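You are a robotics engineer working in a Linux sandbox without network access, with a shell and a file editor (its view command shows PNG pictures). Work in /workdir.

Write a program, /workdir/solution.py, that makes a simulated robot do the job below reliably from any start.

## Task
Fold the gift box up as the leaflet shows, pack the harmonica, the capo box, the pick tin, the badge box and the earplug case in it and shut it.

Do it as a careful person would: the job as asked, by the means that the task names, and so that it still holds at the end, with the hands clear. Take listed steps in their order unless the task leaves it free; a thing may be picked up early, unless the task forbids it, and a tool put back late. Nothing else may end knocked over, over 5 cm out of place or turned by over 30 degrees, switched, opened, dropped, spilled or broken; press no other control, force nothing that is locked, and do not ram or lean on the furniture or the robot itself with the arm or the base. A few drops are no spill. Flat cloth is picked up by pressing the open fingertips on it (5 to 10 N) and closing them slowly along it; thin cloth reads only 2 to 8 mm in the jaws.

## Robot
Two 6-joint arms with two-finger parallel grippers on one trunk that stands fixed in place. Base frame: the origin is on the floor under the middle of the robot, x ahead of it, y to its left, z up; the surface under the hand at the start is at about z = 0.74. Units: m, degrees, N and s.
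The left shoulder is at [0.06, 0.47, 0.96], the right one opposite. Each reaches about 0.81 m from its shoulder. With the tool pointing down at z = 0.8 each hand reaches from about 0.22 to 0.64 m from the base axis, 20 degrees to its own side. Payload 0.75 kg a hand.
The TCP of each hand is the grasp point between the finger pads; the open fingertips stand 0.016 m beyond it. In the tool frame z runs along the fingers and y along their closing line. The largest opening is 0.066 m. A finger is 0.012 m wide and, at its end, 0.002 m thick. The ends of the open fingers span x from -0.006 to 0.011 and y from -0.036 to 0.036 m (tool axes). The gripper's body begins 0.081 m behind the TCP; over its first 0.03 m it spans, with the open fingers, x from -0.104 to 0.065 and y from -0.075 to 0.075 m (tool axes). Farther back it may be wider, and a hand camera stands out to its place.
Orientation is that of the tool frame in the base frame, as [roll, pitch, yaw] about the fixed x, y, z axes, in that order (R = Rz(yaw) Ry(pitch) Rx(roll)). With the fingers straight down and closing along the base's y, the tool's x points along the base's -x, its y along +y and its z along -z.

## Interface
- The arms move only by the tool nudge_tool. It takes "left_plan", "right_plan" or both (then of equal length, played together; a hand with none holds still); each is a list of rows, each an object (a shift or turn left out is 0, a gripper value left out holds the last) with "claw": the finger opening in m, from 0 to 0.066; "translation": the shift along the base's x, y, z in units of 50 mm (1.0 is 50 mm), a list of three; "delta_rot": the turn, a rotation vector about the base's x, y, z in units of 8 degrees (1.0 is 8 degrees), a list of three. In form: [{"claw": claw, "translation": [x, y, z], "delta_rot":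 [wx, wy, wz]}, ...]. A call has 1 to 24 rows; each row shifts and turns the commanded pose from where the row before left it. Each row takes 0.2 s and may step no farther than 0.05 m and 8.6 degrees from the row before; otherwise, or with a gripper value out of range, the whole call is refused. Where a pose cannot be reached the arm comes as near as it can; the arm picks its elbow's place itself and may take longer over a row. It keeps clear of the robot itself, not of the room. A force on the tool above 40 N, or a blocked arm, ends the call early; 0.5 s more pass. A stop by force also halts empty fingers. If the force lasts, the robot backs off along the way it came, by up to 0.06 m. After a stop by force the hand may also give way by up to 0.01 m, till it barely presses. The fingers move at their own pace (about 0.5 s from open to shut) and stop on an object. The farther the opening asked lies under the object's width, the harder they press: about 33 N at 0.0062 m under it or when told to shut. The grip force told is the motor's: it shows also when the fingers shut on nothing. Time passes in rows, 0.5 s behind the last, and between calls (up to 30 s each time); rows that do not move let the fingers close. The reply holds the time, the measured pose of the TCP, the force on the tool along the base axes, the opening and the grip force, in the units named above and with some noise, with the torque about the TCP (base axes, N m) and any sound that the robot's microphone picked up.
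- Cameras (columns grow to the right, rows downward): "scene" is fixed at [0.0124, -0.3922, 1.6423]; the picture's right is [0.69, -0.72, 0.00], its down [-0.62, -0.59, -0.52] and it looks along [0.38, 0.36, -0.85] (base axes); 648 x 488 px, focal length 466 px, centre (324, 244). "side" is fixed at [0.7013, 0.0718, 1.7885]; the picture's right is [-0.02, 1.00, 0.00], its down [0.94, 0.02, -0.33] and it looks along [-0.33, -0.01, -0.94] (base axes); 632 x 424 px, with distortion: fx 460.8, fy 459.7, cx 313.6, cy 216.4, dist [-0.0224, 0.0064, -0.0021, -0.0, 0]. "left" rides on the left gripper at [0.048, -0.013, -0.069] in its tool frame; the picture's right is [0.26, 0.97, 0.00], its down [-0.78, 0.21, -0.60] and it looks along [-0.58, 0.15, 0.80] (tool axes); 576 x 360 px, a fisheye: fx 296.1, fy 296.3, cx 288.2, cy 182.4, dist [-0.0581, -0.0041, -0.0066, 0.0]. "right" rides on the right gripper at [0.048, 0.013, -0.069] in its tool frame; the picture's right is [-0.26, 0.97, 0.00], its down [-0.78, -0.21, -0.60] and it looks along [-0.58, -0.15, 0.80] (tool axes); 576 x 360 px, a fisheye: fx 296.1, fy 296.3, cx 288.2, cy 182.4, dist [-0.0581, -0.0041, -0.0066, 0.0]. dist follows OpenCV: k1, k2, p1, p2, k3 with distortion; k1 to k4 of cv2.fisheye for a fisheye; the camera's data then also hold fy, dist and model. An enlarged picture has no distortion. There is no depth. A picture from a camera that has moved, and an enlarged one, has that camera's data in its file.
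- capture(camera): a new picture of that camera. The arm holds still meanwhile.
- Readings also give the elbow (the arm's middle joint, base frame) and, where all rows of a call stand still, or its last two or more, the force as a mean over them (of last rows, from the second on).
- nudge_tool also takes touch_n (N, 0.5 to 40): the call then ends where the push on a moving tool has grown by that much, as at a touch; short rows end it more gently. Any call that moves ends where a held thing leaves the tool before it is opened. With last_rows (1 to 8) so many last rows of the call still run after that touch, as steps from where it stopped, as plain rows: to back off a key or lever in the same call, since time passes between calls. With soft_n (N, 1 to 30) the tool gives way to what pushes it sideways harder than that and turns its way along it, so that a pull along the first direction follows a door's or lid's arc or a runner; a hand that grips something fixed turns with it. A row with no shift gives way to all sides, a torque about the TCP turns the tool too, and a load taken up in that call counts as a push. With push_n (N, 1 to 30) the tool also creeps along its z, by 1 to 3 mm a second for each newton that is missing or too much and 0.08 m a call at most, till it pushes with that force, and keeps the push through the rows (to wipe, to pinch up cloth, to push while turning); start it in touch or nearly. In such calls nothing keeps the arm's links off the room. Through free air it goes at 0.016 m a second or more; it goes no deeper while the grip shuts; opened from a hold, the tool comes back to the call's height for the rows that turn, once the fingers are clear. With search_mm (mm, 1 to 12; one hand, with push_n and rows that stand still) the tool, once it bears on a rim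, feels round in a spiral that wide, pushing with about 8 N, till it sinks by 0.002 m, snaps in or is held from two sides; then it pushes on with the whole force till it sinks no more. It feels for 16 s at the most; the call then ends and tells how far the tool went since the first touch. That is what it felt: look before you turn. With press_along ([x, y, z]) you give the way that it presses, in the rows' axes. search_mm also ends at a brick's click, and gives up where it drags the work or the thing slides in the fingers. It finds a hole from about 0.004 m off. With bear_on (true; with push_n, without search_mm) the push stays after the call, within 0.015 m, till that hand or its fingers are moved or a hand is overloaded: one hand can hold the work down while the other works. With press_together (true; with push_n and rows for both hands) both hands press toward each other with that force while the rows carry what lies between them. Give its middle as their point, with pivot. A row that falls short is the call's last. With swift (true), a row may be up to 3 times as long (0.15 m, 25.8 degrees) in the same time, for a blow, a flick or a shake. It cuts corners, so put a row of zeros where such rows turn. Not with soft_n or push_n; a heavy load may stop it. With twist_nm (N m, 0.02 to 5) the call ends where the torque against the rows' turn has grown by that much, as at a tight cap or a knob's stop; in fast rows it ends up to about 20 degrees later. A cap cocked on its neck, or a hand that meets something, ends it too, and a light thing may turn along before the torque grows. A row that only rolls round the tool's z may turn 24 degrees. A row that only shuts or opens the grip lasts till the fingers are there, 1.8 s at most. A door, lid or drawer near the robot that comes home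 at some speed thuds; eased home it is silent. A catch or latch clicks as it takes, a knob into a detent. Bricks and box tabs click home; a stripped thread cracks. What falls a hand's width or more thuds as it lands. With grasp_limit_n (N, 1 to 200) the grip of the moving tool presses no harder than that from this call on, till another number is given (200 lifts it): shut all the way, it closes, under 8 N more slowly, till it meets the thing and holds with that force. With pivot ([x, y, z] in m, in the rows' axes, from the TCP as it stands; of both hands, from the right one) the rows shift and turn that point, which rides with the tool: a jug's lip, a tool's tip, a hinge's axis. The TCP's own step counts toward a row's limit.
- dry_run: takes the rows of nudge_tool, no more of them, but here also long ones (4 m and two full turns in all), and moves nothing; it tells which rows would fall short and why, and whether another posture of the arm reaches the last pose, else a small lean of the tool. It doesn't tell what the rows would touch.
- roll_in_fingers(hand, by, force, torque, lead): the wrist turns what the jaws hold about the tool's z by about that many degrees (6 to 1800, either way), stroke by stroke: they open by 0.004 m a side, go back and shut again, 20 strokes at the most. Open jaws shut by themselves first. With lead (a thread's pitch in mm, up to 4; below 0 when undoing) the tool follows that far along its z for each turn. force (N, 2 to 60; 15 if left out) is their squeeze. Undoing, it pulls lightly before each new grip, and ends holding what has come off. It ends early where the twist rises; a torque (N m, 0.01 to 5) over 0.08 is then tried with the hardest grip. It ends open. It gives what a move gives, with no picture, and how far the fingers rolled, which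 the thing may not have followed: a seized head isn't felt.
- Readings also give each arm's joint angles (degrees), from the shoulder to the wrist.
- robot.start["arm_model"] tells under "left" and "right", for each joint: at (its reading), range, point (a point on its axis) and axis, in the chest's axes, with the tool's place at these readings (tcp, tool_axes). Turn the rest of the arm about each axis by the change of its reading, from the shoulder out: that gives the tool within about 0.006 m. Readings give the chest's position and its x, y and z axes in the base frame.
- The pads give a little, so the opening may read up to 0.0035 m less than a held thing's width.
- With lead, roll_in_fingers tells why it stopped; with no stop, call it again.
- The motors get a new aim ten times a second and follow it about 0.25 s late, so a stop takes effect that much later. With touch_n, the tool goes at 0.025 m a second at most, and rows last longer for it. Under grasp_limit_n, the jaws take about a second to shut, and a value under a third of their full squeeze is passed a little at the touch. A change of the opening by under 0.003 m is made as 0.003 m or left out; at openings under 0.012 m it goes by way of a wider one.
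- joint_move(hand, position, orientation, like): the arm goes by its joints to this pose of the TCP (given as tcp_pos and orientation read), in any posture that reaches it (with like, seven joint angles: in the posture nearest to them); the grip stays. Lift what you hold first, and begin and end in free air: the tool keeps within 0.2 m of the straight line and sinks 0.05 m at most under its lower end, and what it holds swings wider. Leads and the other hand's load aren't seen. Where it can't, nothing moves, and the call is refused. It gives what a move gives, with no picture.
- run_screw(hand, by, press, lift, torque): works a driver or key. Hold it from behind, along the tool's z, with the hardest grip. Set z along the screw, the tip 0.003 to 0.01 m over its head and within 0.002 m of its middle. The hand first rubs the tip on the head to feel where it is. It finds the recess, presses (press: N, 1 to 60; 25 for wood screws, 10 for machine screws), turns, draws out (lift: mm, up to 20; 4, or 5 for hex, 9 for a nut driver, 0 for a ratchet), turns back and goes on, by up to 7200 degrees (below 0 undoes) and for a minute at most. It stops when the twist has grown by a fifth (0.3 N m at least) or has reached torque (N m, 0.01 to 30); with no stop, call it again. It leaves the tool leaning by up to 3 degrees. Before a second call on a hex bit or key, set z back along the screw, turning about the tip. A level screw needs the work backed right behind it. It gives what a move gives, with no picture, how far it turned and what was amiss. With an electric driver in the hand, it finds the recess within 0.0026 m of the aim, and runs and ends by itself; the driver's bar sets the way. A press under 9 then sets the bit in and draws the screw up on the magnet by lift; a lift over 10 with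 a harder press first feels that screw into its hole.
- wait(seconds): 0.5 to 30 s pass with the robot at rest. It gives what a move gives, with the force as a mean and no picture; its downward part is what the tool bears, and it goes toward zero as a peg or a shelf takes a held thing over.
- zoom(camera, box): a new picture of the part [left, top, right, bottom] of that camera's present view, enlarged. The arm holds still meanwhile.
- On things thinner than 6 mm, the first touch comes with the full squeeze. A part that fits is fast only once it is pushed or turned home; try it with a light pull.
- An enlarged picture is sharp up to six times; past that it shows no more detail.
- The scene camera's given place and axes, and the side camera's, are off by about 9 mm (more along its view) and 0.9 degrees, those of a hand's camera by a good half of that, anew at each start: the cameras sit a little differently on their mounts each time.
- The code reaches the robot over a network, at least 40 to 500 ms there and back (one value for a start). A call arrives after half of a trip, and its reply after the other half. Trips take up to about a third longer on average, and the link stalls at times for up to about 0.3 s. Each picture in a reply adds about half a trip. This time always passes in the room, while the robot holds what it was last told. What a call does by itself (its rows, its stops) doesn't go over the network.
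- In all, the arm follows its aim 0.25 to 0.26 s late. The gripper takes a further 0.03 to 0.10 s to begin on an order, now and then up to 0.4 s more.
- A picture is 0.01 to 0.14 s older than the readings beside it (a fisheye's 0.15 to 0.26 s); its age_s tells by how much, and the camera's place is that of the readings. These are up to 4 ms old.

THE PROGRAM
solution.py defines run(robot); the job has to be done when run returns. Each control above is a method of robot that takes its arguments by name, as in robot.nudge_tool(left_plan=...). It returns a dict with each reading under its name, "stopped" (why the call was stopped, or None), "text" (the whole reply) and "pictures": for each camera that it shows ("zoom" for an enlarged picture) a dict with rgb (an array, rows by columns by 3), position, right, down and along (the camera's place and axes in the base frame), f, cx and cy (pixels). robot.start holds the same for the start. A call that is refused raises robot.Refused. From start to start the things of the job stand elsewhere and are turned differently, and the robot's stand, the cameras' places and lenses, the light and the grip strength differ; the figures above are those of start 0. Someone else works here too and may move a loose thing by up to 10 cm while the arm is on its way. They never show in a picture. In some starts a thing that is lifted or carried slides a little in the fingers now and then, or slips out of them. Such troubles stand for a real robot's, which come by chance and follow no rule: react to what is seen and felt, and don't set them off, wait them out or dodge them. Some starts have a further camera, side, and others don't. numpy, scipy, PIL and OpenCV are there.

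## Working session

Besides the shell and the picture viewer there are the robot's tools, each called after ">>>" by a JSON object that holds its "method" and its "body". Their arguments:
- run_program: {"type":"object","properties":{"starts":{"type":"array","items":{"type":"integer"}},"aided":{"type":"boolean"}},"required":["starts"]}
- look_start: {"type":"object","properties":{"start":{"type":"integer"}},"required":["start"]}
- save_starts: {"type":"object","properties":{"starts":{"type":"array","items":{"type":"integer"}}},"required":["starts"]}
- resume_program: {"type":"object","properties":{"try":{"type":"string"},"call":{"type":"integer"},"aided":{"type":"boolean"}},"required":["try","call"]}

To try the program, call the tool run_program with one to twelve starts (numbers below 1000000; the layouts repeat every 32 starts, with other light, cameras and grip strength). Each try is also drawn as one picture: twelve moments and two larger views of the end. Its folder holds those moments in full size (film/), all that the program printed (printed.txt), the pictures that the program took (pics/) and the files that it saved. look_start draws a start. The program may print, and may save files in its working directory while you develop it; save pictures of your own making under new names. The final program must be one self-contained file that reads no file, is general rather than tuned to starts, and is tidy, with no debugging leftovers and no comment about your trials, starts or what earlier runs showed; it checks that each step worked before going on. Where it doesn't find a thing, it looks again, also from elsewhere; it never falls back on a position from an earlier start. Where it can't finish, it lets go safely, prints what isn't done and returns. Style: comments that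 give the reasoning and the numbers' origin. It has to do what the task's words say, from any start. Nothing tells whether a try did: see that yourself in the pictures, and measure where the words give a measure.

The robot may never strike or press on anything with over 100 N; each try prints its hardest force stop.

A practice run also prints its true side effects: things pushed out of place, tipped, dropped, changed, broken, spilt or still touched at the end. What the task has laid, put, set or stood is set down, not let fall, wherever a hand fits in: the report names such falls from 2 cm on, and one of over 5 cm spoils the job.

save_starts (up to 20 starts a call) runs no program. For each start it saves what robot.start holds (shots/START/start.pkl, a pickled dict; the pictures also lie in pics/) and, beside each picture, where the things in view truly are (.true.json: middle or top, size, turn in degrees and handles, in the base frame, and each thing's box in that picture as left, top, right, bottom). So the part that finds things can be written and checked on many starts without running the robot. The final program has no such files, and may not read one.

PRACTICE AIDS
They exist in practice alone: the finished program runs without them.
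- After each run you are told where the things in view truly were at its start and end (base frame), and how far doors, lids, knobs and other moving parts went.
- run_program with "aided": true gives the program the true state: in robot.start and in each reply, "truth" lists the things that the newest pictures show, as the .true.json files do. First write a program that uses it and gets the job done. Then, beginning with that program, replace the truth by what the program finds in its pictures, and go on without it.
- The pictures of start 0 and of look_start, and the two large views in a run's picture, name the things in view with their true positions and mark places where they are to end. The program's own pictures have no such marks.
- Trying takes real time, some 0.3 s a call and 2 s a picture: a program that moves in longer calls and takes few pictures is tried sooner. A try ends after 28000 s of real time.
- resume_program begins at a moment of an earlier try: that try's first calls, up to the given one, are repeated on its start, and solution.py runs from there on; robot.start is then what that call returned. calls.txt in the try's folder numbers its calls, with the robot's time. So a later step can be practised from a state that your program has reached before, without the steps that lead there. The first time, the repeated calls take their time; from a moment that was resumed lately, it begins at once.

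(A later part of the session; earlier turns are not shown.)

```bash
cd /workdir && cat src/e_bench.py
```

```text
# ---------------------------------------------------------------------------------------------- working on the box

DOWN, AWAY, TO_LID, TO_FRONT = (0, 0, -1), (1, 0, 0), (0, 1, 0), (0, -1, 0)


class Bench(Rig):
    """What all the steps share: where the box is, moves in its axes, looking at it, holding it and sliding it."""

    def __init__(self, robot):
        super().__init__(robot)
        self.box = self.front = self.rear = None  # the hands on the side of the front wall and of the lid
        self.wood = np.zeros(CELLS.shape[:2])  # votes for bare table, less those for anything else but card or fingers

    def note_table(self, picture):
        colour = picture.colour
        self.wood += from_above(picture, np.where(colour['wood'], 2, (colour['card'] | colour['dark']) - 1))

    def other(self, arm):
        return self.rear if arm is self.front else self.front

    def vector(self, v):
        return self.box.T[:3, :3] @ np.asarray(v, float)

    def point(self, place):
        return apply(self.box.T, np.asarray(place) / 1e3)

    def local(self, point):
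        return apply(inverse(self.box.T), point) * 1e3

    def tips(self, place, along, top, finger=None, gap=0):
        """The tool's pose with the tips at a place on the box, the fingers along a direction and the tool's -x (which
        its camera looks toward) near `top`. With `finger`, it is the finger on that side that is at the place."""
        z, x = unit(self.vector(along)), -self.vector(top)
        x = unit(x - z * (x @ z))
        y = np.cross(z, x)
        offset = 0 if finger is None else np.sign(y @ self.vector(finger)) * gap / 2e3
        return pose(self.point(place) - y * offset, np.array([x, y, z]).T)

    def outward(self, arm, place, lean):
        """A direction for the fingers that leans the wrist back toward its shoulder, which spares the arm's reach."""
        c, s = cos_sin(lean)
        return unit((place - self.local(SHOULDER[arm.hand])) * [1, 1, 0]) * s - UP * c

    def lifted(self, poses, height=0.0):
        """The poses raised to this height at least, and so that the open gripper is 25 mm over the card around it."""
        relief, hand = self.box.relief(), gripper(OPEN)
        lifts = [max((relief[cells(points)] + 0.025 - points[:, 2]).max(), TABLE + height - T[2, 3], 0)
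                 for T in poses for points in [apply(T, hand)]]
        return [pose(UP * max(lifts[max(i - 1, 0):i + 2])) @ T for i, T in enumerate(poses)]

    def route(self, arm, goal, height=0.06):
        """A joint path up, across and down to the goal."""
        poses = [arm.at(q) for q in (arm.aim, *arm.swing(goal, 0.035))]
        return arm.line([*self.lifted(poses, height), goal], step=0.04, angle=10)

    def go(self, arm, goal, claw=None, height=0.06):
        if claw is not None and abs(arm.gap - claw) > 2:
            self.claw(arm, claw)
        self.move(arm, self.route(arm, goal, height), free=True)

    def parked(self, arm):
        side = SIDE[arm.hand]
        return pose([0.27, 0.40 * side, 0.98], pointing(-18 * side, 0))

    def park(self, *arms):
        paths = {arm: self.route(arm, self.parked(arm), 0.12) for arm in arms if apart(arm.goal(), self.parked(arm))[0] > 0.01}
        if paths:
            self.play(paths, free=True)

    def rise(self, arm, by=0.03):
        """Stops pressing and goes straight up."""
        self.line(arm, pose(UP * by) @ arm.goal(), step=0.01, force=np.zeros(3))

    def back_off(self, arm):
        """Frees a hand wherever it is: it eases its push, lets go and draws back along its fingers, then up."""
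        for action in (lambda: self.push(arm, 0, 2), lambda: arm.gap > 1.2 and self.claw(arm, arm.gap + 22),
                       lambda: self.line(arm, arm.goal() @ pose(-UP * 0.03), step=0.01), lambda: self.rise(arm, 0.05)):
            try:
                action()
            except Trouble:
                continue

    def attempt(self, what, arm, action, done, tries=3):
        """Repeats the action till the check passes."""
        for _ in range(tries):
            try:
                action()
            except Trouble as trouble:
                print(f'{what}: {trouble}')
                self.back_off(arm)
            if done():
                return
            print(f'{what}: not done yet')
        raise Trouble(f'could not {what}')

    def locate(self, arm, *names, picture=None):
        """Corrects the box's pose and the named creases from where the hand is; tells whether the picture fitted."""
        box, share = fit_box(self.box, picture or self.view(arm), names, arm.now()[:3, 3])
        if share > 0.6:
            self.box = box
        return share > 0.6

    def look(self, arm, y, *names, height=130):
        """Looks at the box from over its middle line, and from higher up and aside if that picture does not fit."""
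        top = TO_LID if arm is self.front else TO_FRONT
        for place in np.array([(0, y, height), (-50, y - 40 * top[1], height + 60), (20, y - 70 * top[1], height + 90)]):
            leans = (self.tips(place, self.outward(arm, place, lean), top) for lean in range(0, 41, 5))
            self.go(arm, next((T for T in leans if arm.stretch(T) < EASY_STRETCH - 0.02), self.parked(arm)), OPEN)
            if self.locate(arm, *names):
                return
        raise Trouble('lost sight of the box')

    def hold(self, arm, place, along, newtons):
        """Presses the box on the table with the shut fingertips."""
        if arm.force.any():
            self.rise(arm, 0.02)
        self.go(arm, self.tips(place + UP * 12, along, AWAY), claw=0)
        self.line(arm, self.tips(place + UP * 2, along, AWAY), step=0.005)
        arm.contact = np.zeros(3)
        self.push(arm, newtons)

    def slide(self, target, arm, *names):
        """Brings the box to a pose, and then leaves it to one arm. One hand presses on the floor and the other on the
        flat lid; their fingertips grip the card better than the table does."""
        def drag():
            start, held = self.box.T, {}
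            aside = np.clip((0.4 - self.point((0, 180, 0))[0]) * 1e3, -40, 40)  # keeps the gripper off the platform
            for hand, spot in ((self.rear, np.array([aside, 180, 0])), (self.front, np.array([0, -5, 0]))):
                for lean in range(0, 41, 4):
                    along = self.outward(hand, spot, lean)
                    held[hand] = inverse(start) @ self.tips(spot + UP * 2, along, AWAY)
                    if max(hand.stretch(T @ held[hand]) for T in (start, target)) < EASY_STRETCH - 0.012:
                        break
                self.hold(hand, spot, along, 6)
            # The table's friction, about 0.7 of the push, would bend the arms back by a centimetre.
            ways = {hand: ((target - start) @ T)[:3, 3] for hand, T in held.items()}
            pulls = {hand: 4.5 * way / max(np.linalg.norm(way), 0.012) - 6 * UP for hand, way in ways.items()}
            shares = np.linspace(0, 1, 4 + int(max(map(np.linalg.norm, ways.values())) / 0.008))[1:]
            self.play({hand: [hand.aim] * 2 for hand in held}, force=pulls)
            self.play({hand: hand.line([blend(start, target, share) @ T for share in shares], 1, 90)
                       for hand, T in held.items()})
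            self.play({hand: [hand.aim] * 2 for hand in held}, force=dict.fromkeys(held, -5 * UP))
            self.box.T = target

        def there():
            distance, angle = apart(self.box.T, target)
            return distance < 0.011 and angle < 3.5

        def seen_there():
            for hand in self.arms.values():
                self.rise(hand, 0.02)
            self.park(self.other(arm))
            self.look(arm, -130 if arm is self.front else 180, *names)
            return there()

        if not there():
            self.attempt('slide the box', arm, drag, seen_there, tries=4)

    # ---- finding the blank and calibrating on it

    def find_box(self):
        """Finds the flat blank; a true match scores over 0.55."""
        cameras = list(self.robot.start['pictures'])
        pictures = [Picture(self.robot.start['pictures'][name]) for name in cameras]
        for arm in (None, *self.arms.values()):
            if arm:
                self.park(*self.arms.values())
                self.move(arm, arm.swing(pose([0.3, 0.12 * SIDE[arm.hand], 1.03], pointing(0, 0))), free=True)
                self.wait(0.5)
                pictures = [self.capture(name) for name in cameras]
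            self.box, quality = find_blank(pictures)
            if quality > 0.5:
                hands = [self.arms['right'], self.arms['left']]
                self.front, self.rear = hands if self.box.T[1, 1] > 0 else hands[::-1]
                return
        raise Trouble('the flat box is not to be seen')

    def calibrate_arms(self):
        """The readings are out by millimetres and degrees, more than the folds allow. Each hand photographs the blank
        from poses that vary all its joints; its own fingers in those pictures tell where their tips are."""
        reference, shots, views, from_tips = Box(self.box.T), [], [], {}
        told = {hand: arm.camera for hand, arm in self.arms.items()}
        middle = self.point((0, 65, 0))
        self.park(*self.arms.values())
        for hand, arm in self.arms.items():
            side, pictures, count = SIDE[hand], [], len(shots)
            # from the blank's middle: x, y toward the arm, height; lean, sideways lean, spin. The last four are spares.
            for dx, dy, z, lean, aside, spin in (
                    (-0.03, 0.22, 0.19, 0, 0, 0), (-0.05, 0.10, 0.12, 10, 0, -70), (0.03, 0.12, 0.08, 15, 0, 80),
                    (-0.02, 0.10, 0.08, 15, 25, 20), (-0.08, 0.04, 0.08, 15, -25, -20), (-0.12, 0.16, 0.06, -8, 0, 10),
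                    (0.0, 0.08, 0.12, 25, 0, -120), (-0.06, 0.15, 0.14, 5, 15, -30), (-0.1, 0.1, 0.1, 10, -15, 50),
                    (-0.02, 0.14, 0.16, 10, 0, 110), (-0.08, 0.18, 0.12, 0, 0, 30)):
                if len(pictures) >= 7 and len(shots) - count >= 6:
                    break
                place = np.array([np.clip(middle[0] + dx, 0.27, 0.46), middle[1] + dy * side, TABLE + z])
                facing = turn(UP * heading(place - SHOULDER[hand])) @ turn([aside * side, 0, 0])
                poses = (pose(place, facing @ pointing(0, lean + more, spin * side)) for more in range(0, 45, 5))
                goal = next((T for T in poses if arm.stretch(T) < 0.58 and arm.joints(T) is not None), None)
                if goal is None:
                    continue
                self.move(arm, arm.swing(goal), free=True)
                pictures.append(self.view(arm))
                views.append((arm, arm.q, pictures[-1]))
                pictures[-1].T = reference.T @ inverse(self.box.T) @ pictures[-1].T
                if shot := camera_from_blank(pictures[-1], reference):
                    shots.append((hand, arm.q, *shot))
                    self.box.T, found = calibrate(shots, reference, told)
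                    for other in self.arms.values():
                        other.zero, other.camera = found[other.hand]
            self.park(arm)
            # The fingertips' middle lies 4 mm along the tool's x from the TCP.
            from_tips[hand], share = camera_from_fingers(pictures, arm.gap / 1e3, pose([-0.004, 0, -TIPS]) @ told[hand])
            if len(shots) - count < 4 or share < 0.5:
                raise Trouble(f'could not calibrate the {hand} arm')
        for hand, arm in self.arms.items():
            arm.tool = arm.camera @ inverse(from_tips[hand])
        for arm, q, picture in views:
            picture.T = forward(arm.hand, q + arm.zero) @ arm.camera
            self.note_table(picture)
```

```bash
cd /workdir && cat src/f_folds.py
```

```text
# ----------------------------------------------------------------------------------------------------------- folding

# The way the front wall rolls over: the angles of its three creases, and how far down the inner wall the finger is.
ROLL = [(35, 11, 55, 33), (50, 12, 57, 33), (64, 13, 60, 33), (74, 15, 65, 33), (80, 20, 72, 33), (83, 26, 82, 34),
        (84, 33, 93, 36), (85, 42, 106, 39), (86, 52, 118, 42), (88, 60, 119, 42)]
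YIELDS, KEEPS = 14, 0.66  # a crease that is held bent keeps this share of its bend beyond 14 degrees


class Folder(Bench):
    """The single folds."""

    def on_panel(self, name, flat, angles):
        """Where a point of the flat blank (mm) lies at these crease angles, and the panel's axes there."""
        frame = Box(angle=angles).frames()[name]
        return apply(frame, np.divide(flat, 1e3)) * 1e3, frame[:3, :3]

    def bent(self, arm, y, name, least, also=()):
        self.look(arm, y, name, *also)
        return self.box.angle[name] >= least

    def crease(self, arm, name, pin, out, width, top, beside=(), tilt=0, slightly=False):
        """Raises a panel that lies flat, `out` from the pin. One fingertip pins the card just inside the crease. The
        other slides in over the table to the panel's edge and lifts it as the hand leans. After each stroke the panel
        stays higher (about 11, 28 and 58 degrees), till the finger gets under it and the jaws nearly close on it."""
        pin, out = pin + UP * 2.5, np.array(out)
        spread, stance, level = min(width + 13, OPEN), np.zeros(2), 0
        # How much lower the outer tip stands than the pin (mm). The card is 3 mm thick, and the tip must neither stick
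        # on the table nor ride over the edge. The hand's lean is known only to a degree, so the tries vary it.
        drops = cycle((2.0, 2.7, 3.4, 1.4, 2.4))

        def at(lean, gap, height=0):
            (c, s), (upright, aside) = cos_sin(lean), cos_sin(tilt)
            along = (out * s - UP * c) * upright + (0, aside, 0)
            x = np.cross(out * c + UP * s, along)
            return self.tips(pin + UP * (height + 5 * abs(aside)), along, x * np.sign(x @ top), -out, gap)

        def lean_to(gap, *leans, **more):
            """Turns about the pinning fingertip; each lean comes with its degrees a row."""
            goals = []
            for lean, step in leans:
                count = int(max(abs(stance - (lean, gap)) / (step, 10))) + 1
                goals += [at(*stage) for stage in np.linspace(stance, (lean, gap), count + 1)[1:]]
                stance[:] = lean, gap
            arm.contact = apply(inverse(goals[-1]), self.point(pin))
            self.line(arm, *goals, step=1, angle=90, **more)

        def land():
            nonlocal level
            if self.box.angle[name] < 8:
                level = -np.degrees(next(drops) / (width + 6.5))
            self.go(arm, at(level, spread, 28), spread)
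            self.locate(arm, *beside)
            self.line(arm, at(level, spread, 7), step=0.006, free=True)
            arm.contact = apply(inverse(arm.goal()), self.point(pin))
            self.line(arm, at(level, spread), step=0.004)
            self.push(arm, 14)
            stance[:] = level, spread
            for _ in range(2):
                y = arm.now()[:3, 1]
                wrong = np.degrees(np.arcsin(y[2] * np.sign(y @ self.vector(out)))) - level
                if abs(wrong) > 0.35:
                    lean_to(spread, (stance[0] - wrong, 1))

        def strokes():
            for _ in range(5):
                flat = self.box.angle[name] < 8
                self.claw(arm, width - 13 if flat or slightly else 0, limit=8)  # more than 8 N would buckle the panel
                lean_to(arm.gap, (stance[0], 1))
                if arm.gap > 6:
                    lean_to(arm.gap, *([(18, 1.5), (29, 2)] if flat else [(18, 3), (42 if slightly else 45, 3)]))
                if arm.gap < (width - 10 if flat else 1.2):
                    return  # the finger has slipped over the edge
                self.box.angle[name] = 11 if flat else 58 if arm.gap < 25 else 28
                if arm.gap < 30:
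                    lean_to(arm.gap, (10, 5), force=-3 * UP)
                else:
                    self.push(arm, 3, rows=2)
                lean_to(spread, (level, 5), claw=spread)
                if self.box.angle[name] > (20 if slightly else 45):
                    return
                self.push(arm, 14, rows=2)

        def action():
            land()
            strokes()
            self.line(arm, pose(UP * 0.008) @ arm.goal(), step=0.003, force=np.zeros(3))
            self.rise(arm, 0.07)

        y = np.clip(pin[1] - 70 if arm is self.front else pin[1] + 20, -150, 240)
        least = 32 if slightly else 45
        self.attempt(f'raise the {name}', arm, action, lambda: self.bent(arm, y, name, least, beside), tries=9)

    def overbend(self, arm, name, hinge, out, width, along, top, rest, lead=22, also=()):
        """Lays a raised panel over inward with one open fingertip and keeps it there, so that it springs back to the
        angle `rest`. Card gives way slowly, so the hand runs ahead of it by `lead` degrees at most, some 12 N."""
        out, radius, most = np.array(out), width - 8, YIELDS + rest / KEEPS

        def at(angle, off=0):
            c, s = cos_sin(angle)
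            place = hinge + out * (radius * c + 1.5 * s + off) + UP * (1.5 + radius * s - 1.5 * c)
            return self.tips(place, along, top, out, OPEN)

        def reached():
            tip = self.local(arm.now()[:3, 3]) + out * OPEN / 2 - hinge
            return heading((tip @ out, tip[2] - 1.5)) + np.degrees(1.5 / radius)

        def action():
            nonlocal most
            aim = min(most - 8, 140)  # beyond 140 degrees a side's ears rub on the card
            self.go(arm, at(min(self.box.angle[name], 90) - 5, 20), OPEN)
            self.settle(arm)
            self.line(arm, *map(at, np.linspace(90, aim, 6)), step=0.008)
            for _ in range(9):
                if reached() > most - 2:
                    break
                aim = min(aim + most - reached(), max(aim, reached() + lead), 178)
                self.line(arm, at(aim), step=0.003)
                self.wait(4)
            self.wait(18)
            most = reached()
            self.line(arm, *map(at, np.linspace(aim, rest, 5)[1:]), at(rest, 16), step=0.012)
            self.rise(arm)
            self.box.angle[name] = rest

        def stands():
            nonlocal most, lead
            done = self.bent(arm, -130 if arm is self.front else 240, name, rest - 6, also)
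            most, lead = min(most + (rest - self.box.angle[name]) / KEEPS, 168), lead + 2
            return done

        self.attempt(f'stand the {name} up', arm, action, stands)

    def front_ear(self, side):
        """Grips an ear low down and swings it round its crease, far enough for it to stay across the front."""
        arm, name = self.front, WHICH[side] + 'front ear'

        def at(angle):
            place, axes = self.on_panel(name, (117 * side, -121, 1.5), {WHICH[side] + 'side': 88, name: angle})
            along = self.outward(arm, place, 12)
            return self.tips(place, along - axes[:, 2] * (along @ axes[:, 2]), side * axes[:, 1])

        def action():
            start = np.clip(self.box.angle[name], -15, 70)
            self.go(arm, at(start), OPEN)
            self.claw(arm, 0)
            if arm.gap < 1:
                raise Trouble('the ear is not between the fingers')
            self.line(arm, *map(at, np.arange(145, start, -7)[::-1]), angle=8)
            self.wait(8)
            self.line(arm, *map(at, np.linspace(145, 105, 4)), step=0.02)
            self.line(arm, *map(at, (95, 85, 78)), step=0.02, claw=12)
            self.claw(arm, 30)
            self.rise(arm, 0.06)
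            self.box.angle[name] = 84

        self.attempt(f'fold the {name} in', arm, action, lambda: self.bent(arm, -130, name, 68, also=['inner']))

    def roll(self):
        """Rolls the front wall over the ears. The shut fingers scoop it up; then one finger goes on to curl the inner
        wall over while the other backs the front wall, till the two walls are pinched together."""
        arm = self.front

        def face(front, top, inner, down):
            angles = {'front': front, 'top': top, 'inner': inner}
            if front + top + inner >= 70:
                return self.on_panel('inner', (0, -136.4 - down, 0), angles)[0]
            c, s = cos_sin(70)  # a wall that still lies low rests with its edge on the leaning finger
            return self.on_panel('inner', (0, -188.4, 0), angles)[0] - (52 - down) * np.array([0, -c, s])

        def at(place, lean, gap):
            c, s = cos_sin(lean)
            return self.tips(place, (0, s, -c), AWAY, (0, c, s), gap)

        def follow(stages, gaps=None):
            goals, openings = [], []
            for i, stage in enumerate(stages):
                place = face(*stage)
                lean = np.clip(heading((place[1] + 81, place[2] - 30)), 0, 45)
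                backing = -81 - 2 * max(80 - stage[0], 0) - 3 * (lean > 10) if lean > 0 else -79
                openings.append(min((place[1] - backing) / cos_sin(lean)[0], OPEN) if gaps is None else gaps[i])
                goals.append(at(place, lean, openings[-1]))
            try:
                self.line(arm, *goals, step=1, angle=90, claw=openings[:1] + openings[:-1])  # the fingers lead the arm
            except Trouble as trouble:
                if 'held thing left' not in str(trouble):  # the card only slid along a finger
                    raise

        def between(*stages):
            return np.concatenate([np.linspace(a, b, 5)[1:] for a, b in zip(stages, stages[1:])])

        now = (*(self.box.angle[name] for name in ('front', 'top', 'inner')), 33)
        if now[0] < 25:
            self.go(arm, at(face(*now) - (0, 16, 0), 45, 0), 0)
            self.line(arm, at(face(*now) - (0, 3, 0), 45, 0), step=0.007, free=True)
            follow(between(now, (12, 7, now[2] + 16, 33), ROLL[0]), [0] * 8)
            follow([ROLL[0]] * 9, [14, 21, 28, 35, 42, 50, 58, OPEN, OPEN])
            stages = ROLL
        else:  # sprung back from an earlier try
            self.go(arm, at(face(*now) + (0, -4, 8), 45, OPEN), OPEN)
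            stages = [now] + [stage for stage in ROLL if sum(stage[:3]) > sum(now[:3])]
        self.box.angle.update(front=52, top=41, inner=71)  # where it springs back to unless the tabs catch
        for stage, following in zip(stages, stages[1:]):
            follow(between(stage, following))
        self.line(arm, self.tips((0, -73, 16), DOWN, AWAY), claw=6)
        for _ in range(3):
            if arm.gap < 14:
                break
            # The tabs are caught on the floor. A pinch low down has more leverage, and a slight lift frees them.
            self.claw(arm, arm.gap + 5)
            self.line(arm, self.tips((0, -73, 6), DOWN, AWAY), step=0.004)
            self.claw(arm, 0)
            self.line(arm, self.tips((0, -73, 20), DOWN, AWAY), step=0.003)
        if not 6 < arm.gap < 14:
            raise Trouble('the two walls are not pinched together')
        self.line(arm, self.tips((0, -73, 7), DOWN, AWAY), step=0.003)

    def press_home(self):
        """The rear hand presses on the roll while the front hand squeezes and eases it, which walks the two tabs down
        into their slots; each clicks. A firmer push then seats the roll, so that the flap will have room behind it."""
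        front, rear = self.front, self.rear

        def at(offset):
            return self.tips(spot + offset, (0.6, -0.42, -1), TO_FRONT)

        clicks = self.clicks
        self.line(front, self.tips((3, -73, 12), (-0.25, 0, -1), AWAY), angle=4)  # makes room for the other gripper
        self.rise(rear, 0.08)
        spot = np.array([-65, self.local(front.now()[:3, 3])[1] + 3, 59])
        self.move(rear, rear.swing(at((-10, 20, 30))), free=True)
        try:
            self.line(rear, at((0, 0, 8)), step=0.01, free=True)
            self.settle(rear)
            self.line(rear, at((0, 0, 0)), step=0.004)
            rear.contact = np.zeros(3)
            self.push(rear, 28, rows=8)
            for squeeze in range(10):
                self.claw(front, 0)
                self.claw(front, 13)
                if self.clicks >= clicks + 2:
                    self.box.angle.update(front=90, top=90, inner=90)
                    break
                if squeeze == 3:
                    self.push(rear, 33)
            for newtons in (32, 35):
                self.push(rear, newtons)
                self.wait(4)
        finally:
            self.rise(rear, 0.01)
            self.line(rear, at((-30, 60, 60)))

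    def back_ear(self, side):
        """Pushes a back ear round with the shut fingertips."""
        arm, name = self.rear, WHICH[side] + 'back ear'
        hinge = np.array([96.5 * side, 73.3, 38])
        along, top = self.outward(arm, hinge, 27 if side == FAR else 5), (-0.3, 1, 0) if side == FAR else TO_FRONT
        axes = self.box.T[:3, :3].T @ self.tips(hinge, along, top)[:3, :3]
        ends = np.array([finger_point(finger, True, back, 0, edge)  # what of the fingers is below the ear's top
                         for finger, back, edge in product((1, -1), (0, 16), (1, -1))]) @ axes.T

        def at(angle, off=0):
            c, s = cos_sin(angle)
            normal = np.array([side * c, s, 0])
            foremost = ends[(ends @ normal).argmin()] * (1, 1, 0)
            return self.tips(hinge + 36 * np.array([-side * s, c, 0]) + normal * (1.5 + off) - foremost, along, top)

        def action():
            start = self.box.angle[name]
            self.go(arm, at(start, 12), 0)
            self.line(arm, *map(at, np.arange(148, start, -12)[::-1]), step=0.012)
            self.wait(20)
            self.line(arm, *map(at, np.linspace(148, 90, 5)), at(90, 10), step=0.015)
            self.rise(arm, 0.05)
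            self.box.angle[name] = 90

        self.attempt(f'fold the {name} in', arm, action, lambda: self.bent(arm, 130, name, 75))

    def lift_lid(self):
        """Bends the back wall up by the near wing, so that a hand can get under the lid."""
        arm = self.rear

        def at(angle, up=0):
            (place, axes), (c, s) = self.on_panel('lid', (-91.8, 192, 24 + up), {'back': angle}), cos_sin(38)
            return self.tips(place, axes @ (0, -s, -c), axes @ TO_FRONT)

        start = self.box.angle['back']
        self.go(arm, at(start), 30)
        self.claw(arm, 0, limit=20)
        if arm.gap < 1:
            raise Trouble('the wing is not between the fingers')
        self.line(arm, *map(at, np.linspace(start, 54, 12)[1:]))
        self.wait(8)
        self.line(arm, *map(at, np.linspace(54, 30, 6)[1:]))
        self.claw(arm, 30)
        self.line(arm, at(30, 45))
        self.box.angle['back'] = 24

    def on_lid(self, back, lid, up, off=0):
        """The shut fingertips on the lid's outer face, `up` mm from its crease."""
        lean = np.interp(back + lid, [25, 55, 90, 180], [50, 62, 62, 38])
        (c, s), corner = cos_sin(lean), 5 * abs(cos_sin(back + lid + lean - 90)[0])
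        place = self.on_panel('lid', (0, 129.6 + up, -corner - off), {'back': back, 'lid': lid})[0]
        return self.tips(place, (0, -s, -c), (0, -c, s))

    def get_behind_lid(self):
        first = self.on_lid(self.box.angle['back'], self.box.angle['lid'], 125, 28)
        self.go(self.rear, pose(self.vector((0, 0.05, 0))) @ first, 0, height=0.2)
        self.line(self.rear, first, step=0.02, free=True)

    def raise_back(self):
        """Stands the back wall up. The fingers slide down the lid meanwhile, so that its own crease stays open."""
        self.get_behind_lid()
        for stage in ((38, 5, 125, 10), (50, 10, 105), (65, 8, 65), (80, 5, 30), (90, 5, 12, -3)):
            if stage[0] > self.box.angle['back']:
                self.line(self.rear, self.on_lid(*stage), step=0.015)
        self.wait(10)
        self.line(self.rear, *(self.on_lid(*stage) for stage in ((80, 5, 30), (65, 5, 55), (50, 5, 80, 5),
                                                                 (45, 5, 80, 25), (45, 5, 125, 40))), step=0.02)
        self.line(self.rear, pose(self.vector((0, 0.05, 0))) @ self.rear.goal())
        self.box.angle['back'] = 50

    def close_lid(self):
        """The rear hand swings the lid over. The flap would land on the front wall, so the front hand's fingers stand
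        there as a shoehorn. From then on the rear hand goes only straight down, since it would drag the light box."""
        front, rear, bias = self.front, self.rear, 0

        def horn(y, z):
            c, s = cos_sin(25)
            return self.tips((0, y - 2, z), (0, s, -c), AWAY)

        def lower(angle):
            nonlocal bias  # the lid's push and the joints' friction keep the hand a few millimetres high
            (c, s), (run, rise) = cos_sin(50), cos_sin(angle)
            goal = self.tips((0, -32, 57.6 + (108.5 * run + 1.5) / rise), (0, -s, -c), (0, -c, s))
            for _ in range(2):
                self.line(rear, pose(UP * bias) @ goal, step=0.006)
                high = rear.now()[2, 3] - goal[2, 3]
                if high < 0.002 or bias - high < -0.015:
                    break
                bias -= high

        self.hold(front, (0, -73, 54), (0, 1, -1), 12)
        self.get_behind_lid()
        back, lid = self.box.angle['back'] - 5, self.box.angle['lid'] + 5
        self.box.angle.update(back=85, lid=55)  # about where the lid comes to rest if it is let go early
        self.line(rear, *(self.on_lid(angle, lid, 85) for angle in np.r_[back:90:8, 90]))
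        self.line(rear, *(self.on_lid(90, angle, 85) for angle in np.r_[min(lid + 5, 50):53:6, 57]))
        self.line(rear, self.on_lid(90, 55, 128), step=0.01)
        lower(58)
        self.rise(front, 0.002)
        self.line(front, self.tips((0, -120, 70), (0, 1, -1), AWAY))
        lower(66)
        self.move(front, front.swing(horn(-115, 82)), free=True)
        for y, z in ((-85, 72), (-70, 63), (-61, 61)):
            self.line(front, horn(y, z), step=0.005)
        for angle, y in ((71, -62), (76, -64), (79, -66)):
            lower(angle)
            self.line(front, horn(y, 61))
        self.line(front, horn(-130, 85), step=0.012)
        lower(85)
        self.wait(10)
        self.box.angle.update(back=87, lid=88, flap=90)
        self.rise(rear, 0.06)
        self.park(rear)

    def press_seam(self, newtons):
        """One fingertip on the lid and one on the front wall press the lid flush and no farther."""
        arm = self.front
        self.go(arm, self.tips((0, -61, 72), DOWN, AWAY), 24)
        self.line(arm, self.tips((0, -61, 56), DOWN, AWAY), step=0.003)
        arm.contact = np.zeros(3)
        self.push(arm, newtons)
        self.wait(25)
        self.rise(arm)
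```

```bash
cd /workdir && cat src/g_carry.py src/h_job.py
```

```text
# -------------------------------------------------------------------------------------------------- moving the things

GRIP_HEIGHT = 0.007  # the fingers touch with their ends, so this holds a thing about at its middle
GRIP = 12  # N: ample for 100 g, and light enough for a carton
PLATFORM = (0.17, 0.835)  # x and z of the upper front edge of the platform that the arms stand on
FOUND = 0.52  # a true match scores over 0.55 and a false one under 0.47


class Carrier(Folder):
    """Finding the things, and carrying them."""

    def __init__(self, robot):
        super().__init__(robot)
        self.things, self.fallen = {}, set()
        self.taken = np.zeros(CELLS.shape[:2], bool)  # where the box and the hands need the table

    def nearest_arm(self, xy):
        return self.arms['left' if xy[1] > 0.02 * self.box.T[1, 1] else 'right']

    def view_of(self, arm, xy, distance):
        """A picture of a spot on the table from this far behind the fingertips."""
        target = np.r_[xy, TABLE + 0.01]
        leans = (pose(target, pointing(heading(target - SHOULDER[arm.hand]), lean)) for lean in range(0, 41, 5))
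        poses = (self.lifted([T @ pose((0.2 * distance + 0.02, 0, -distance))])[0] for T in leans)
        self.park(self.other(arm))
        self.go(arm, next((T for T in poses if arm.stretch(T) < EASY_STRETCH), self.parked(arm)), OPEN)
        picture = self.view(arm)
        self.note_table(picture)
        if abs(self.local(target)).max() < 100:
            self.locate(arm, picture=picture)
        return picture

    def spot(self, picture, name, xy, radius, enough=FOUND):
        """Looks for a thing around a spot and notes where it is."""
        thing, quality = find_thing(picture, name, np.linalg.norm(CELLS - xy, axis=2) < radius,
                                    tumbled=name in self.fallen)
        if quality > enough:
            self.things[name] = thing
        return quality > enough

    def survey(self, *names):
        """Looks over the table, part by part, till all these things are found."""
        missing = set(names)
        for x, y in ((0.45, 0.38), (0.36, 0.42), (0.56, 0.36), (0.48, 0.5), (0.4, 0.1)):
            for side in (-1, 1):
                if missing:
                    xy = np.array([x, y * side])
                    picture = self.view_of(self.nearest_arm(xy), xy, 0.22)
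                    missing -= {name for name in missing if self.spot(picture, name, xy, 0.3)}
        if missing:
            raise Trouble(f'cannot find the {" or the ".join(sorted(missing))}')

    def seek(self, name):
        """Finds a thing from close by. It may have been moved or have slipped, so the search widens."""
        for _ in range(4):
            xy = self.things[name].xy
            arm = self.nearest_arm(xy)
            if self.spot(self.view_of(arm, xy, 0.08), name, xy, 0.09):
                if np.linalg.norm(self.things[name].xy - xy) < 0.03:
                    return
            elif not self.spot(self.view_of(arm, xy, 0.2), name, xy, 0.25):
                self.survey(name)
        raise Trouble(f'cannot make out the {name}')

    def strain(self, arm, T, gap, name):
        """What speaks against a pose of the hand: a long reach, a wrist near its limit, a touch on anything known,
        and its body over what is not bare table, since something tall may stand there."""
        q = arm.joints(T)
        if q is None or arm.stretch(T) > EASY_STRETCH + 0.012:
            return np.inf
        points = apply(T, gripper(gap))
        room = min(self.box.clearance(points), apply(T, BODY)[:, 2].min() - TABLE - 0.03,
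                   (points[:, ::2] - PLATFORM).max(1).min() - 0.015,
                   *(thing.clearance(points) for thing in self.things.values() if thing.name != name))
        return (1e3 * max(arm.stretch(T) - EASY_STRETCH + 0.02, 0) + 5e3 * max(0.003 - room, 0)
                + 0.6 * (self.wood[cells(apply(T, BODY))] < 0).sum()
                + 0.03 * abs(q[5]) + 0.5 * max(abs(q[5]) - 140, 0) + 0.5 * max(20 - abs(q[4]), 0))

    def plan(self, arm, thing, places):
        """The least strained way to grip a thing across its width and set it on one of the places (pose, cost). The
        hand may lean along the thing, the same at both ends, and come a little askew, as the jaws square it up."""
        spins = range(0, 360, 15) if thing.round else (0, 180)
        skews = (0,) if thing.round else (0, -12, 12)
        best = (np.inf, None, None, None)
        for lean in range(-30, 41, 10):
            def hand(T, spin):
                return T @ pose(UP * GRIP_HEIGHT, pointing(spin, lean))

            picks = [(self.strain(arm, T, min(thing.size[1] + 22, OPEN), thing.name) + abs(skew), T)
                     for spin, skew in product(spins, skews) for T in [hand(thing.T, spin + skew)]]
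            puts = [(self.strain(arm, T, thing.size[1] + 8, thing.name) + cost, T, place)
                    for (place, cost), spin in product(places, spins) for T in [hand(place, spin)]]
            if puts:
                pick, put = (min(options, key=lambda option: option[0]) for options in (picks, puts))
                best = min(best, (pick[0] + put[0] + 0.2 * abs(lean), pick[1], *put[1:]), key=lambda option: option[0])
        return best

    def carry(self, arm, thing, pick, put, place, into_box):
        """Picks a thing up, carries it low and sets it down."""
        width = thing.size[1]
        self.park(self.other(arm))
        self.go(arm, pose(UP * 0.025) @ pick, min(width + 22, OPEN), height=0.05)
        self.settle(arm)
        self.line(arm, pick, step=0.008, free=True)
        self.settle(arm)
        self.claw(arm, 0, limit=GRIP)
        if not width - 5 < arm.gap < width + 3:
            raise Trouble(f'the {thing.name} is not between the fingers')
        try:
            self.go(arm, self.lifted([put], 0.045)[0], height=0.045)
            before = self.box.T
            if into_box and self.locate(arm):
                put, place = (self.box.T @ inverse(before) @ T for T in (put, place))
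            self.line(arm, pose(UP * 0.012) @ put, step=0.012, free=True)
            self.settle(arm)
            self.line(arm, put, step=0.004)
            if arm.gap < width - 5:
                raise Trouble(f'the {thing.name} has slipped out')
        except Trouble:
            self.wait(1)
            if arm.gap < width - 5:
                self.fallen.add(thing.name)
                self.things[thing.name] = thing.moved(*arm.now()[:2, 3], thing.yaw)
            else:
                self.go(arm, pick, height=0.045)  # back to where it came from, rather than letting it fall
            raise
        self.claw(arm, width + 8)
        self.things[thing.name] = thing.moved(*place[:2, 3], heading(place[:, 0]))
        self.line(arm, self.lifted([put], 0.05)[0], step=0.012)

    def pull(self, arm, thing):
        """Draws a thing that is too far to grip 8 cm nearer, with the shut fingertips pressed on its top."""
        azimuth = heading(thing.xy - SHOULDER[arm.hand][:2])
        away = np.r_[cos_sin(azimuth), 0]
        touch = pose(apply(thing.T, UP * (thing.size[2] + 3) / 1e3), pointing(azimuth, 42))
        self.go(arm, pose(UP * 0.015) @ touch, 0)
        self.settle(arm)
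        self.line(arm, touch, step=0.005)
        arm.contact = np.zeros(3)
        self.push(arm, 5)
        self.line(arm, pose(-0.08 * away) @ touch, step=0.008)
        self.rise(arm)
        self.things[thing.name] = thing.moved(*thing.xy - 0.075 * away[:2], thing.yaw)

    def free_spots(self, thing):
        """The nearest spots of bare table where a thing, lying along x, is out of the way and easy to grip."""
        others = painted([other.outline() for other in self.things.values() if other.name != thing.name], 4)
        bare = (cv2.blur(self.wood, (7, 7)) > 0) | painted([thing.outline()], 14)
        fits = np.ones(CELLS.shape[:2], bool)
        for free, room in ((bare, (30, 30)), (~others, (24, 56)), (~self.taken, (12, 12))):
            kernel = np.ones(((thing.size[:2] + room) / GRID / 1e3).astype('i'), np.uint8)
            fits &= cv2.erode(free.astype(np.uint8), kernel) > 0
        spots = CELLS[::10, ::10][fits[::10, ::10]]
        spots = spots[(spots[:, 0] > 0.3) & (np.linalg.norm(abs(spots) - SHOULDER['left'][:2], axis=1) < 0.54)]
        distances = np.linalg.norm(spots - thing.xy, axis=1)
        return [(pose(UP * 0.001) @ on_table(*spots[i], 0), 100 * distances[i]) for i in distances.argsort()[:6]]

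    def bring(self, name, there, places_in_box=None):
        """Moves a thing till it is seen to be there: into the box if one grip serves both ends, else to a free spot."""
        for _ in range(7):
            self.seek(name)
            thing = self.things[name]
            if there(thing):
                return
            arm = self.nearest_arm(thing.xy)
            direct = self.plan(arm, thing, places_in_box(thing) if places_in_box else [])
            plan = direct if direct[0] < 90 else self.plan(arm, thing, self.free_spots(thing))
            try:
                if plan[0] < 150:
                    self.carry(arm, thing, *plan[1:], into_box=plan is direct)
                else:
                    self.pull(arm, thing)
            except Trouble as trouble:
                print(f'move the {name}: {trouble}')
                self.back_off(arm)
        raise Trouble(f'could not move the {name}')
# ------------------------------------------------------------------------------------------------------------ the job

# Where each thing lies in the box, with its length along x (mm), and how far the hand leans toward the lid to keep the
# wedge of its fingers off the nearest wall. This leaves a finger's room between them, and room for wings and flap.
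PLACES = {'harmonica': (-31, -42, 15), 'capo box': (40, 41, -13), 'pick tin': (52, -13, 0),
          'badge box': (-43, 42, -13), 'earplug case': (-27, -1, 0)}
# The table that the hands sweep around the box while they fold it (mm).
ELBOW_ROOM = symmetric([(55, -345), (55, -200), (200, -150), (200, 265), (110, 345), (45, 380)])


class Job(Carrier):
    """The steps of the job."""

    def station(self, x=0.395, y=-0.06):
        """The box square to the robot. At the default place both arms reach all that they have to fold."""
        side = np.sign(self.box.T[1, 1])
        return pose(UP * (self.box.T[2, 3] - TABLE)) @ Box.lying(x, y * side, 90 - 90 * side).T

    def find_all(self):
        self.find_box()
        self.calibrate_arms()
        self.survey(*THINGS)
        # To raise a near panel, a finger has to stand on the table 0.156 m this side of the box's middle. The blank
        # may hide the table's edge in places, so the nearer readings count. The platform needs 0.415 m in any case.
        bare = cv2.blur(self.wood, (5, 15))[:, abs(CELLS[0, :, 1]) < 0.35] > 0.5
        edge = np.percentile(CELLS[bare.argmax(0)[bare.any(0)], 0, 0], 25)
        self.outer = self.station(np.clip(edge + 0.172, 0.415, 0.455))

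    def make_room(self):
        sweep = [Box(blend(self.box.T, self.outer, share)) for share in np.linspace(0, 1, 12)]
        self.taken = painted([outline for box in sweep for outline in box.outlines()], 15) | painted(
            [apply(T, np.c_[ELBOW_ROOM, np.zeros(len(ELBOW_ROOM))] / 1e3) for T in (self.outer, self.station(0.38))])

        def clear(thing):
            return not (painted([thing.outline()]) & self.taken).any()

        for name in THINGS:
            if not clear(self.things[name]):
                self.bring(name, clear)
        self.park(self.rear)
        self.look(self.front, -130)

    def raise_sides(self):
        front, rear = self.front, self.rear
        self.slide(self.outer, front)
        self.crease(front, 'near side', (-90, -40, 0), (-1, 0, 0), 53, TO_LID, tilt=8)
        self.slide(self.station(0.38), front, 'near side')
        self.crease(front, 'far side', (90, -40, 0), AWAY, 53, TO_LID, ['near side'], tilt=8)
        # The inner wall's edge is lifted a little now, while a finger can still pin the card: the roll starts under it.
        self.crease(front, 'inner', (0, -131.4, 0), TO_FRONT, 52, AWAY, ['near side', 'far side'], slightly=True)
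        self.slide(self.station(), front, 'near side', 'far side')
        self.hold(rear, (0, 100, 0), (0, -0.6, -1), 20)
        for side in (NEAR, FAR):
            ears = [WHICH[side] + 'front ear', WHICH[side] + 'back ear']
            self.box.angle.update(dict.fromkeys(ears, -22))  # they meet the card as the side goes over, and bend back
            self.overbend(front, WHICH[side] + 'side', (96.5 * side, -15, 0), (side, 0, 0), 53, (0, 0.15, -1), TO_FRONT,
                          93, lead=16 + 6 * side, also=ears)  # the arm is softer at the far side

    def fold_front_ears(self):
        self.front_ear(NEAR)
        self.front_ear(FAR)

    def roll_front_wall(self):
        def action():
            self.hold(self.rear, (0, 50, 0), (0, -0.6, -1), 20)
            self.look(self.front, -170, 'inner', *(['front', 'top'] if self.box.angle['front'] else []), height=110)
            try:
                self.roll()
                self.press_home()
            finally:
                if self.box.angle['front'] < 90:
                    self.claw(self.front, OPEN)  # or the springing wall would cling to the fingers and lift the box
                    self.rise(self.front, 0.08)

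        self.attempt('lock the front wall', self.front, action, lambda: self.box.angle['front'] == 90)
        for side in (NEAR, FAR):
            self.box.angle.update({WHICH[side] + 'side': 90, WHICH[side] + 'front ear': 90})

    def fold_back_ears(self):
        front = self.front
        self.line(front, self.tips((3, -71, 12), DOWN, AWAY), angle=4)  # it holds the box by the roll
        self.claw(front, 0)
        front.contact = np.zeros(3)
        self.push(front, 10)
        self.look(self.rear, 130, 'near back ear', 'far back ear')
        self.back_ear(NEAR)
        self.back_ear(FAR)
        self.push(front, 0)
        self.claw(front, 30)
        self.rise(front, 0.07)
        self.park(front)

    def fold_wings_and_flap(self):
        """These need the table under the lid, so they are creased before the back wall goes up."""
        rear = self.rear
        self.slide(self.outer, rear)
        self.crease(rear, 'near wing', (-85.3, 217, 0), (-1, 0, 0), 45, TO_FRONT)
        self.slide(self.station(), rear, 'near wing')
        self.crease(rear, 'far wing', (85.3, 217, 0), AWAY, 45, TO_FRONT, ['near wing'])
        self.crease(rear, 'flap', (0, 266.2, 0), TO_LID, 45, AWAY, ['near wing', 'far wing'])
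        self.slide(self.station(), rear, 'near wing', 'far wing', 'flap')
        self.hold(self.front, (0, 45, 0), (0, 0.2, -1), 20)
        for side in (NEAR, FAR):
            self.overbend(rear, WHICH[side] + 'wing', (91.8 * side, 215, 0), (side, 0, 0), 45, (0, -0.1, -1), TO_FRONT, 92)
        # The flap is left short of square: its spring against the front wall is what keeps the lid shut.
        self.overbend(rear, 'flap', (0, 272.7, 0), TO_LID, 45, (0.1, 0, -1), AWAY, 72)

    def raise_back_wall(self):
        def action():
            self.hold(self.front, (0, -20, 0), (0.15, 0, -1), 18)
            if self.box.angle['back'] < 18:
                self.lift_lid()
            self.raise_back()
            self.rise(self.front, 0.07)

        def raised():
            self.park(self.rear)
            return self.bent(self.front, -100, 'back', 35, also=['lid'])

        self.slide(self.station(0.38, 0), self.rear)  # where both hands reach into it
        self.attempt('raise the back wall', self.rear, action, raised)

    def pack(self, name):
        x, y, lean = PLACES[name]

        def places(thing):
            flat = pose(self.point((x, y, CARD + 1)), turn(UP * heading(self.vector(AWAY))))
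            axis = np.cross(UP, self.vector(TO_LID))
            return [(pose(UP * thing.size[1] / 2e3 * abs(cos_sin(angle)[1])) @ about(flat[:3, 3], axis * angle) @ flat,
                     0.3 * abs(angle - lean)) for angle in (lean - 6, lean, lean + 6)]

        def inside(thing):
            corners = self.local(thing.outline())
            return abs(corners[:, 0]).max() < 89 and -61 < corners[:, 1].min() and corners[:, 1].max() < 70

        self.bring(name, inside, places)

    def shut(self):
        forces = iter((12, 20, 26, 26))  # more force pushes a wing past a thing that is in its way

        def opening():  # from the near side, the lid's edges stand out against the table
            self.park(self.rear)
            place = np.array([-130, 5, 140])
            self.go(self.front, self.tips(place, self.outward(self.front, place, 8), AWAY), OPEN)
            if not self.locate(self.front, 'back', 'lid'):
                self.look(self.front, -130, 'back', 'lid')
            return 180 - self.box.angle['back'] - self.box.angle['lid']

        def action():
            if self.box.angle['back'] + self.box.angle['lid'] < 166:  # the flap is not in yet
                self.close_lid()
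                if opening() > 14:
                    return
            self.press_seam(next(forces))

        self.park(self.rear)
        self.look(self.front, -100, 'back', 'lid')
        self.attempt('shut the lid', self.rear, action, lambda: opening() < 3, tries=4)
        self.park(self.front)

    def steps(self):
        return [('find the box and the things', self.find_all), ('make room', self.make_room),
                ('raise the sides', self.raise_sides), ('fold the front ears in', self.fold_front_ears),
                ('roll the front wall over', self.roll_front_wall), ('fold the back ears in', self.fold_back_ears),
                ('fold the wings and the flap', self.fold_wings_and_flap), ('raise the back wall', self.raise_back_wall),
                *((f'pack the {name}', lambda name=name: self.pack(name)) for name in THINGS), ('shut the box', self.shut)]


def run(robot):
    job = Job(robot)
    steps = job.steps()
    for i, (what, step) in enumerate(steps):
        try:
            step()
        except Trouble as trouble:
            print(f'Stopped: {trouble}. Not done: {"; ".join(what for what, _ in steps[i:])}.')
            for arm in job.arms.values():
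                job.back_off(arm)
            return
    print('The box is folded, packed and shut.')
```

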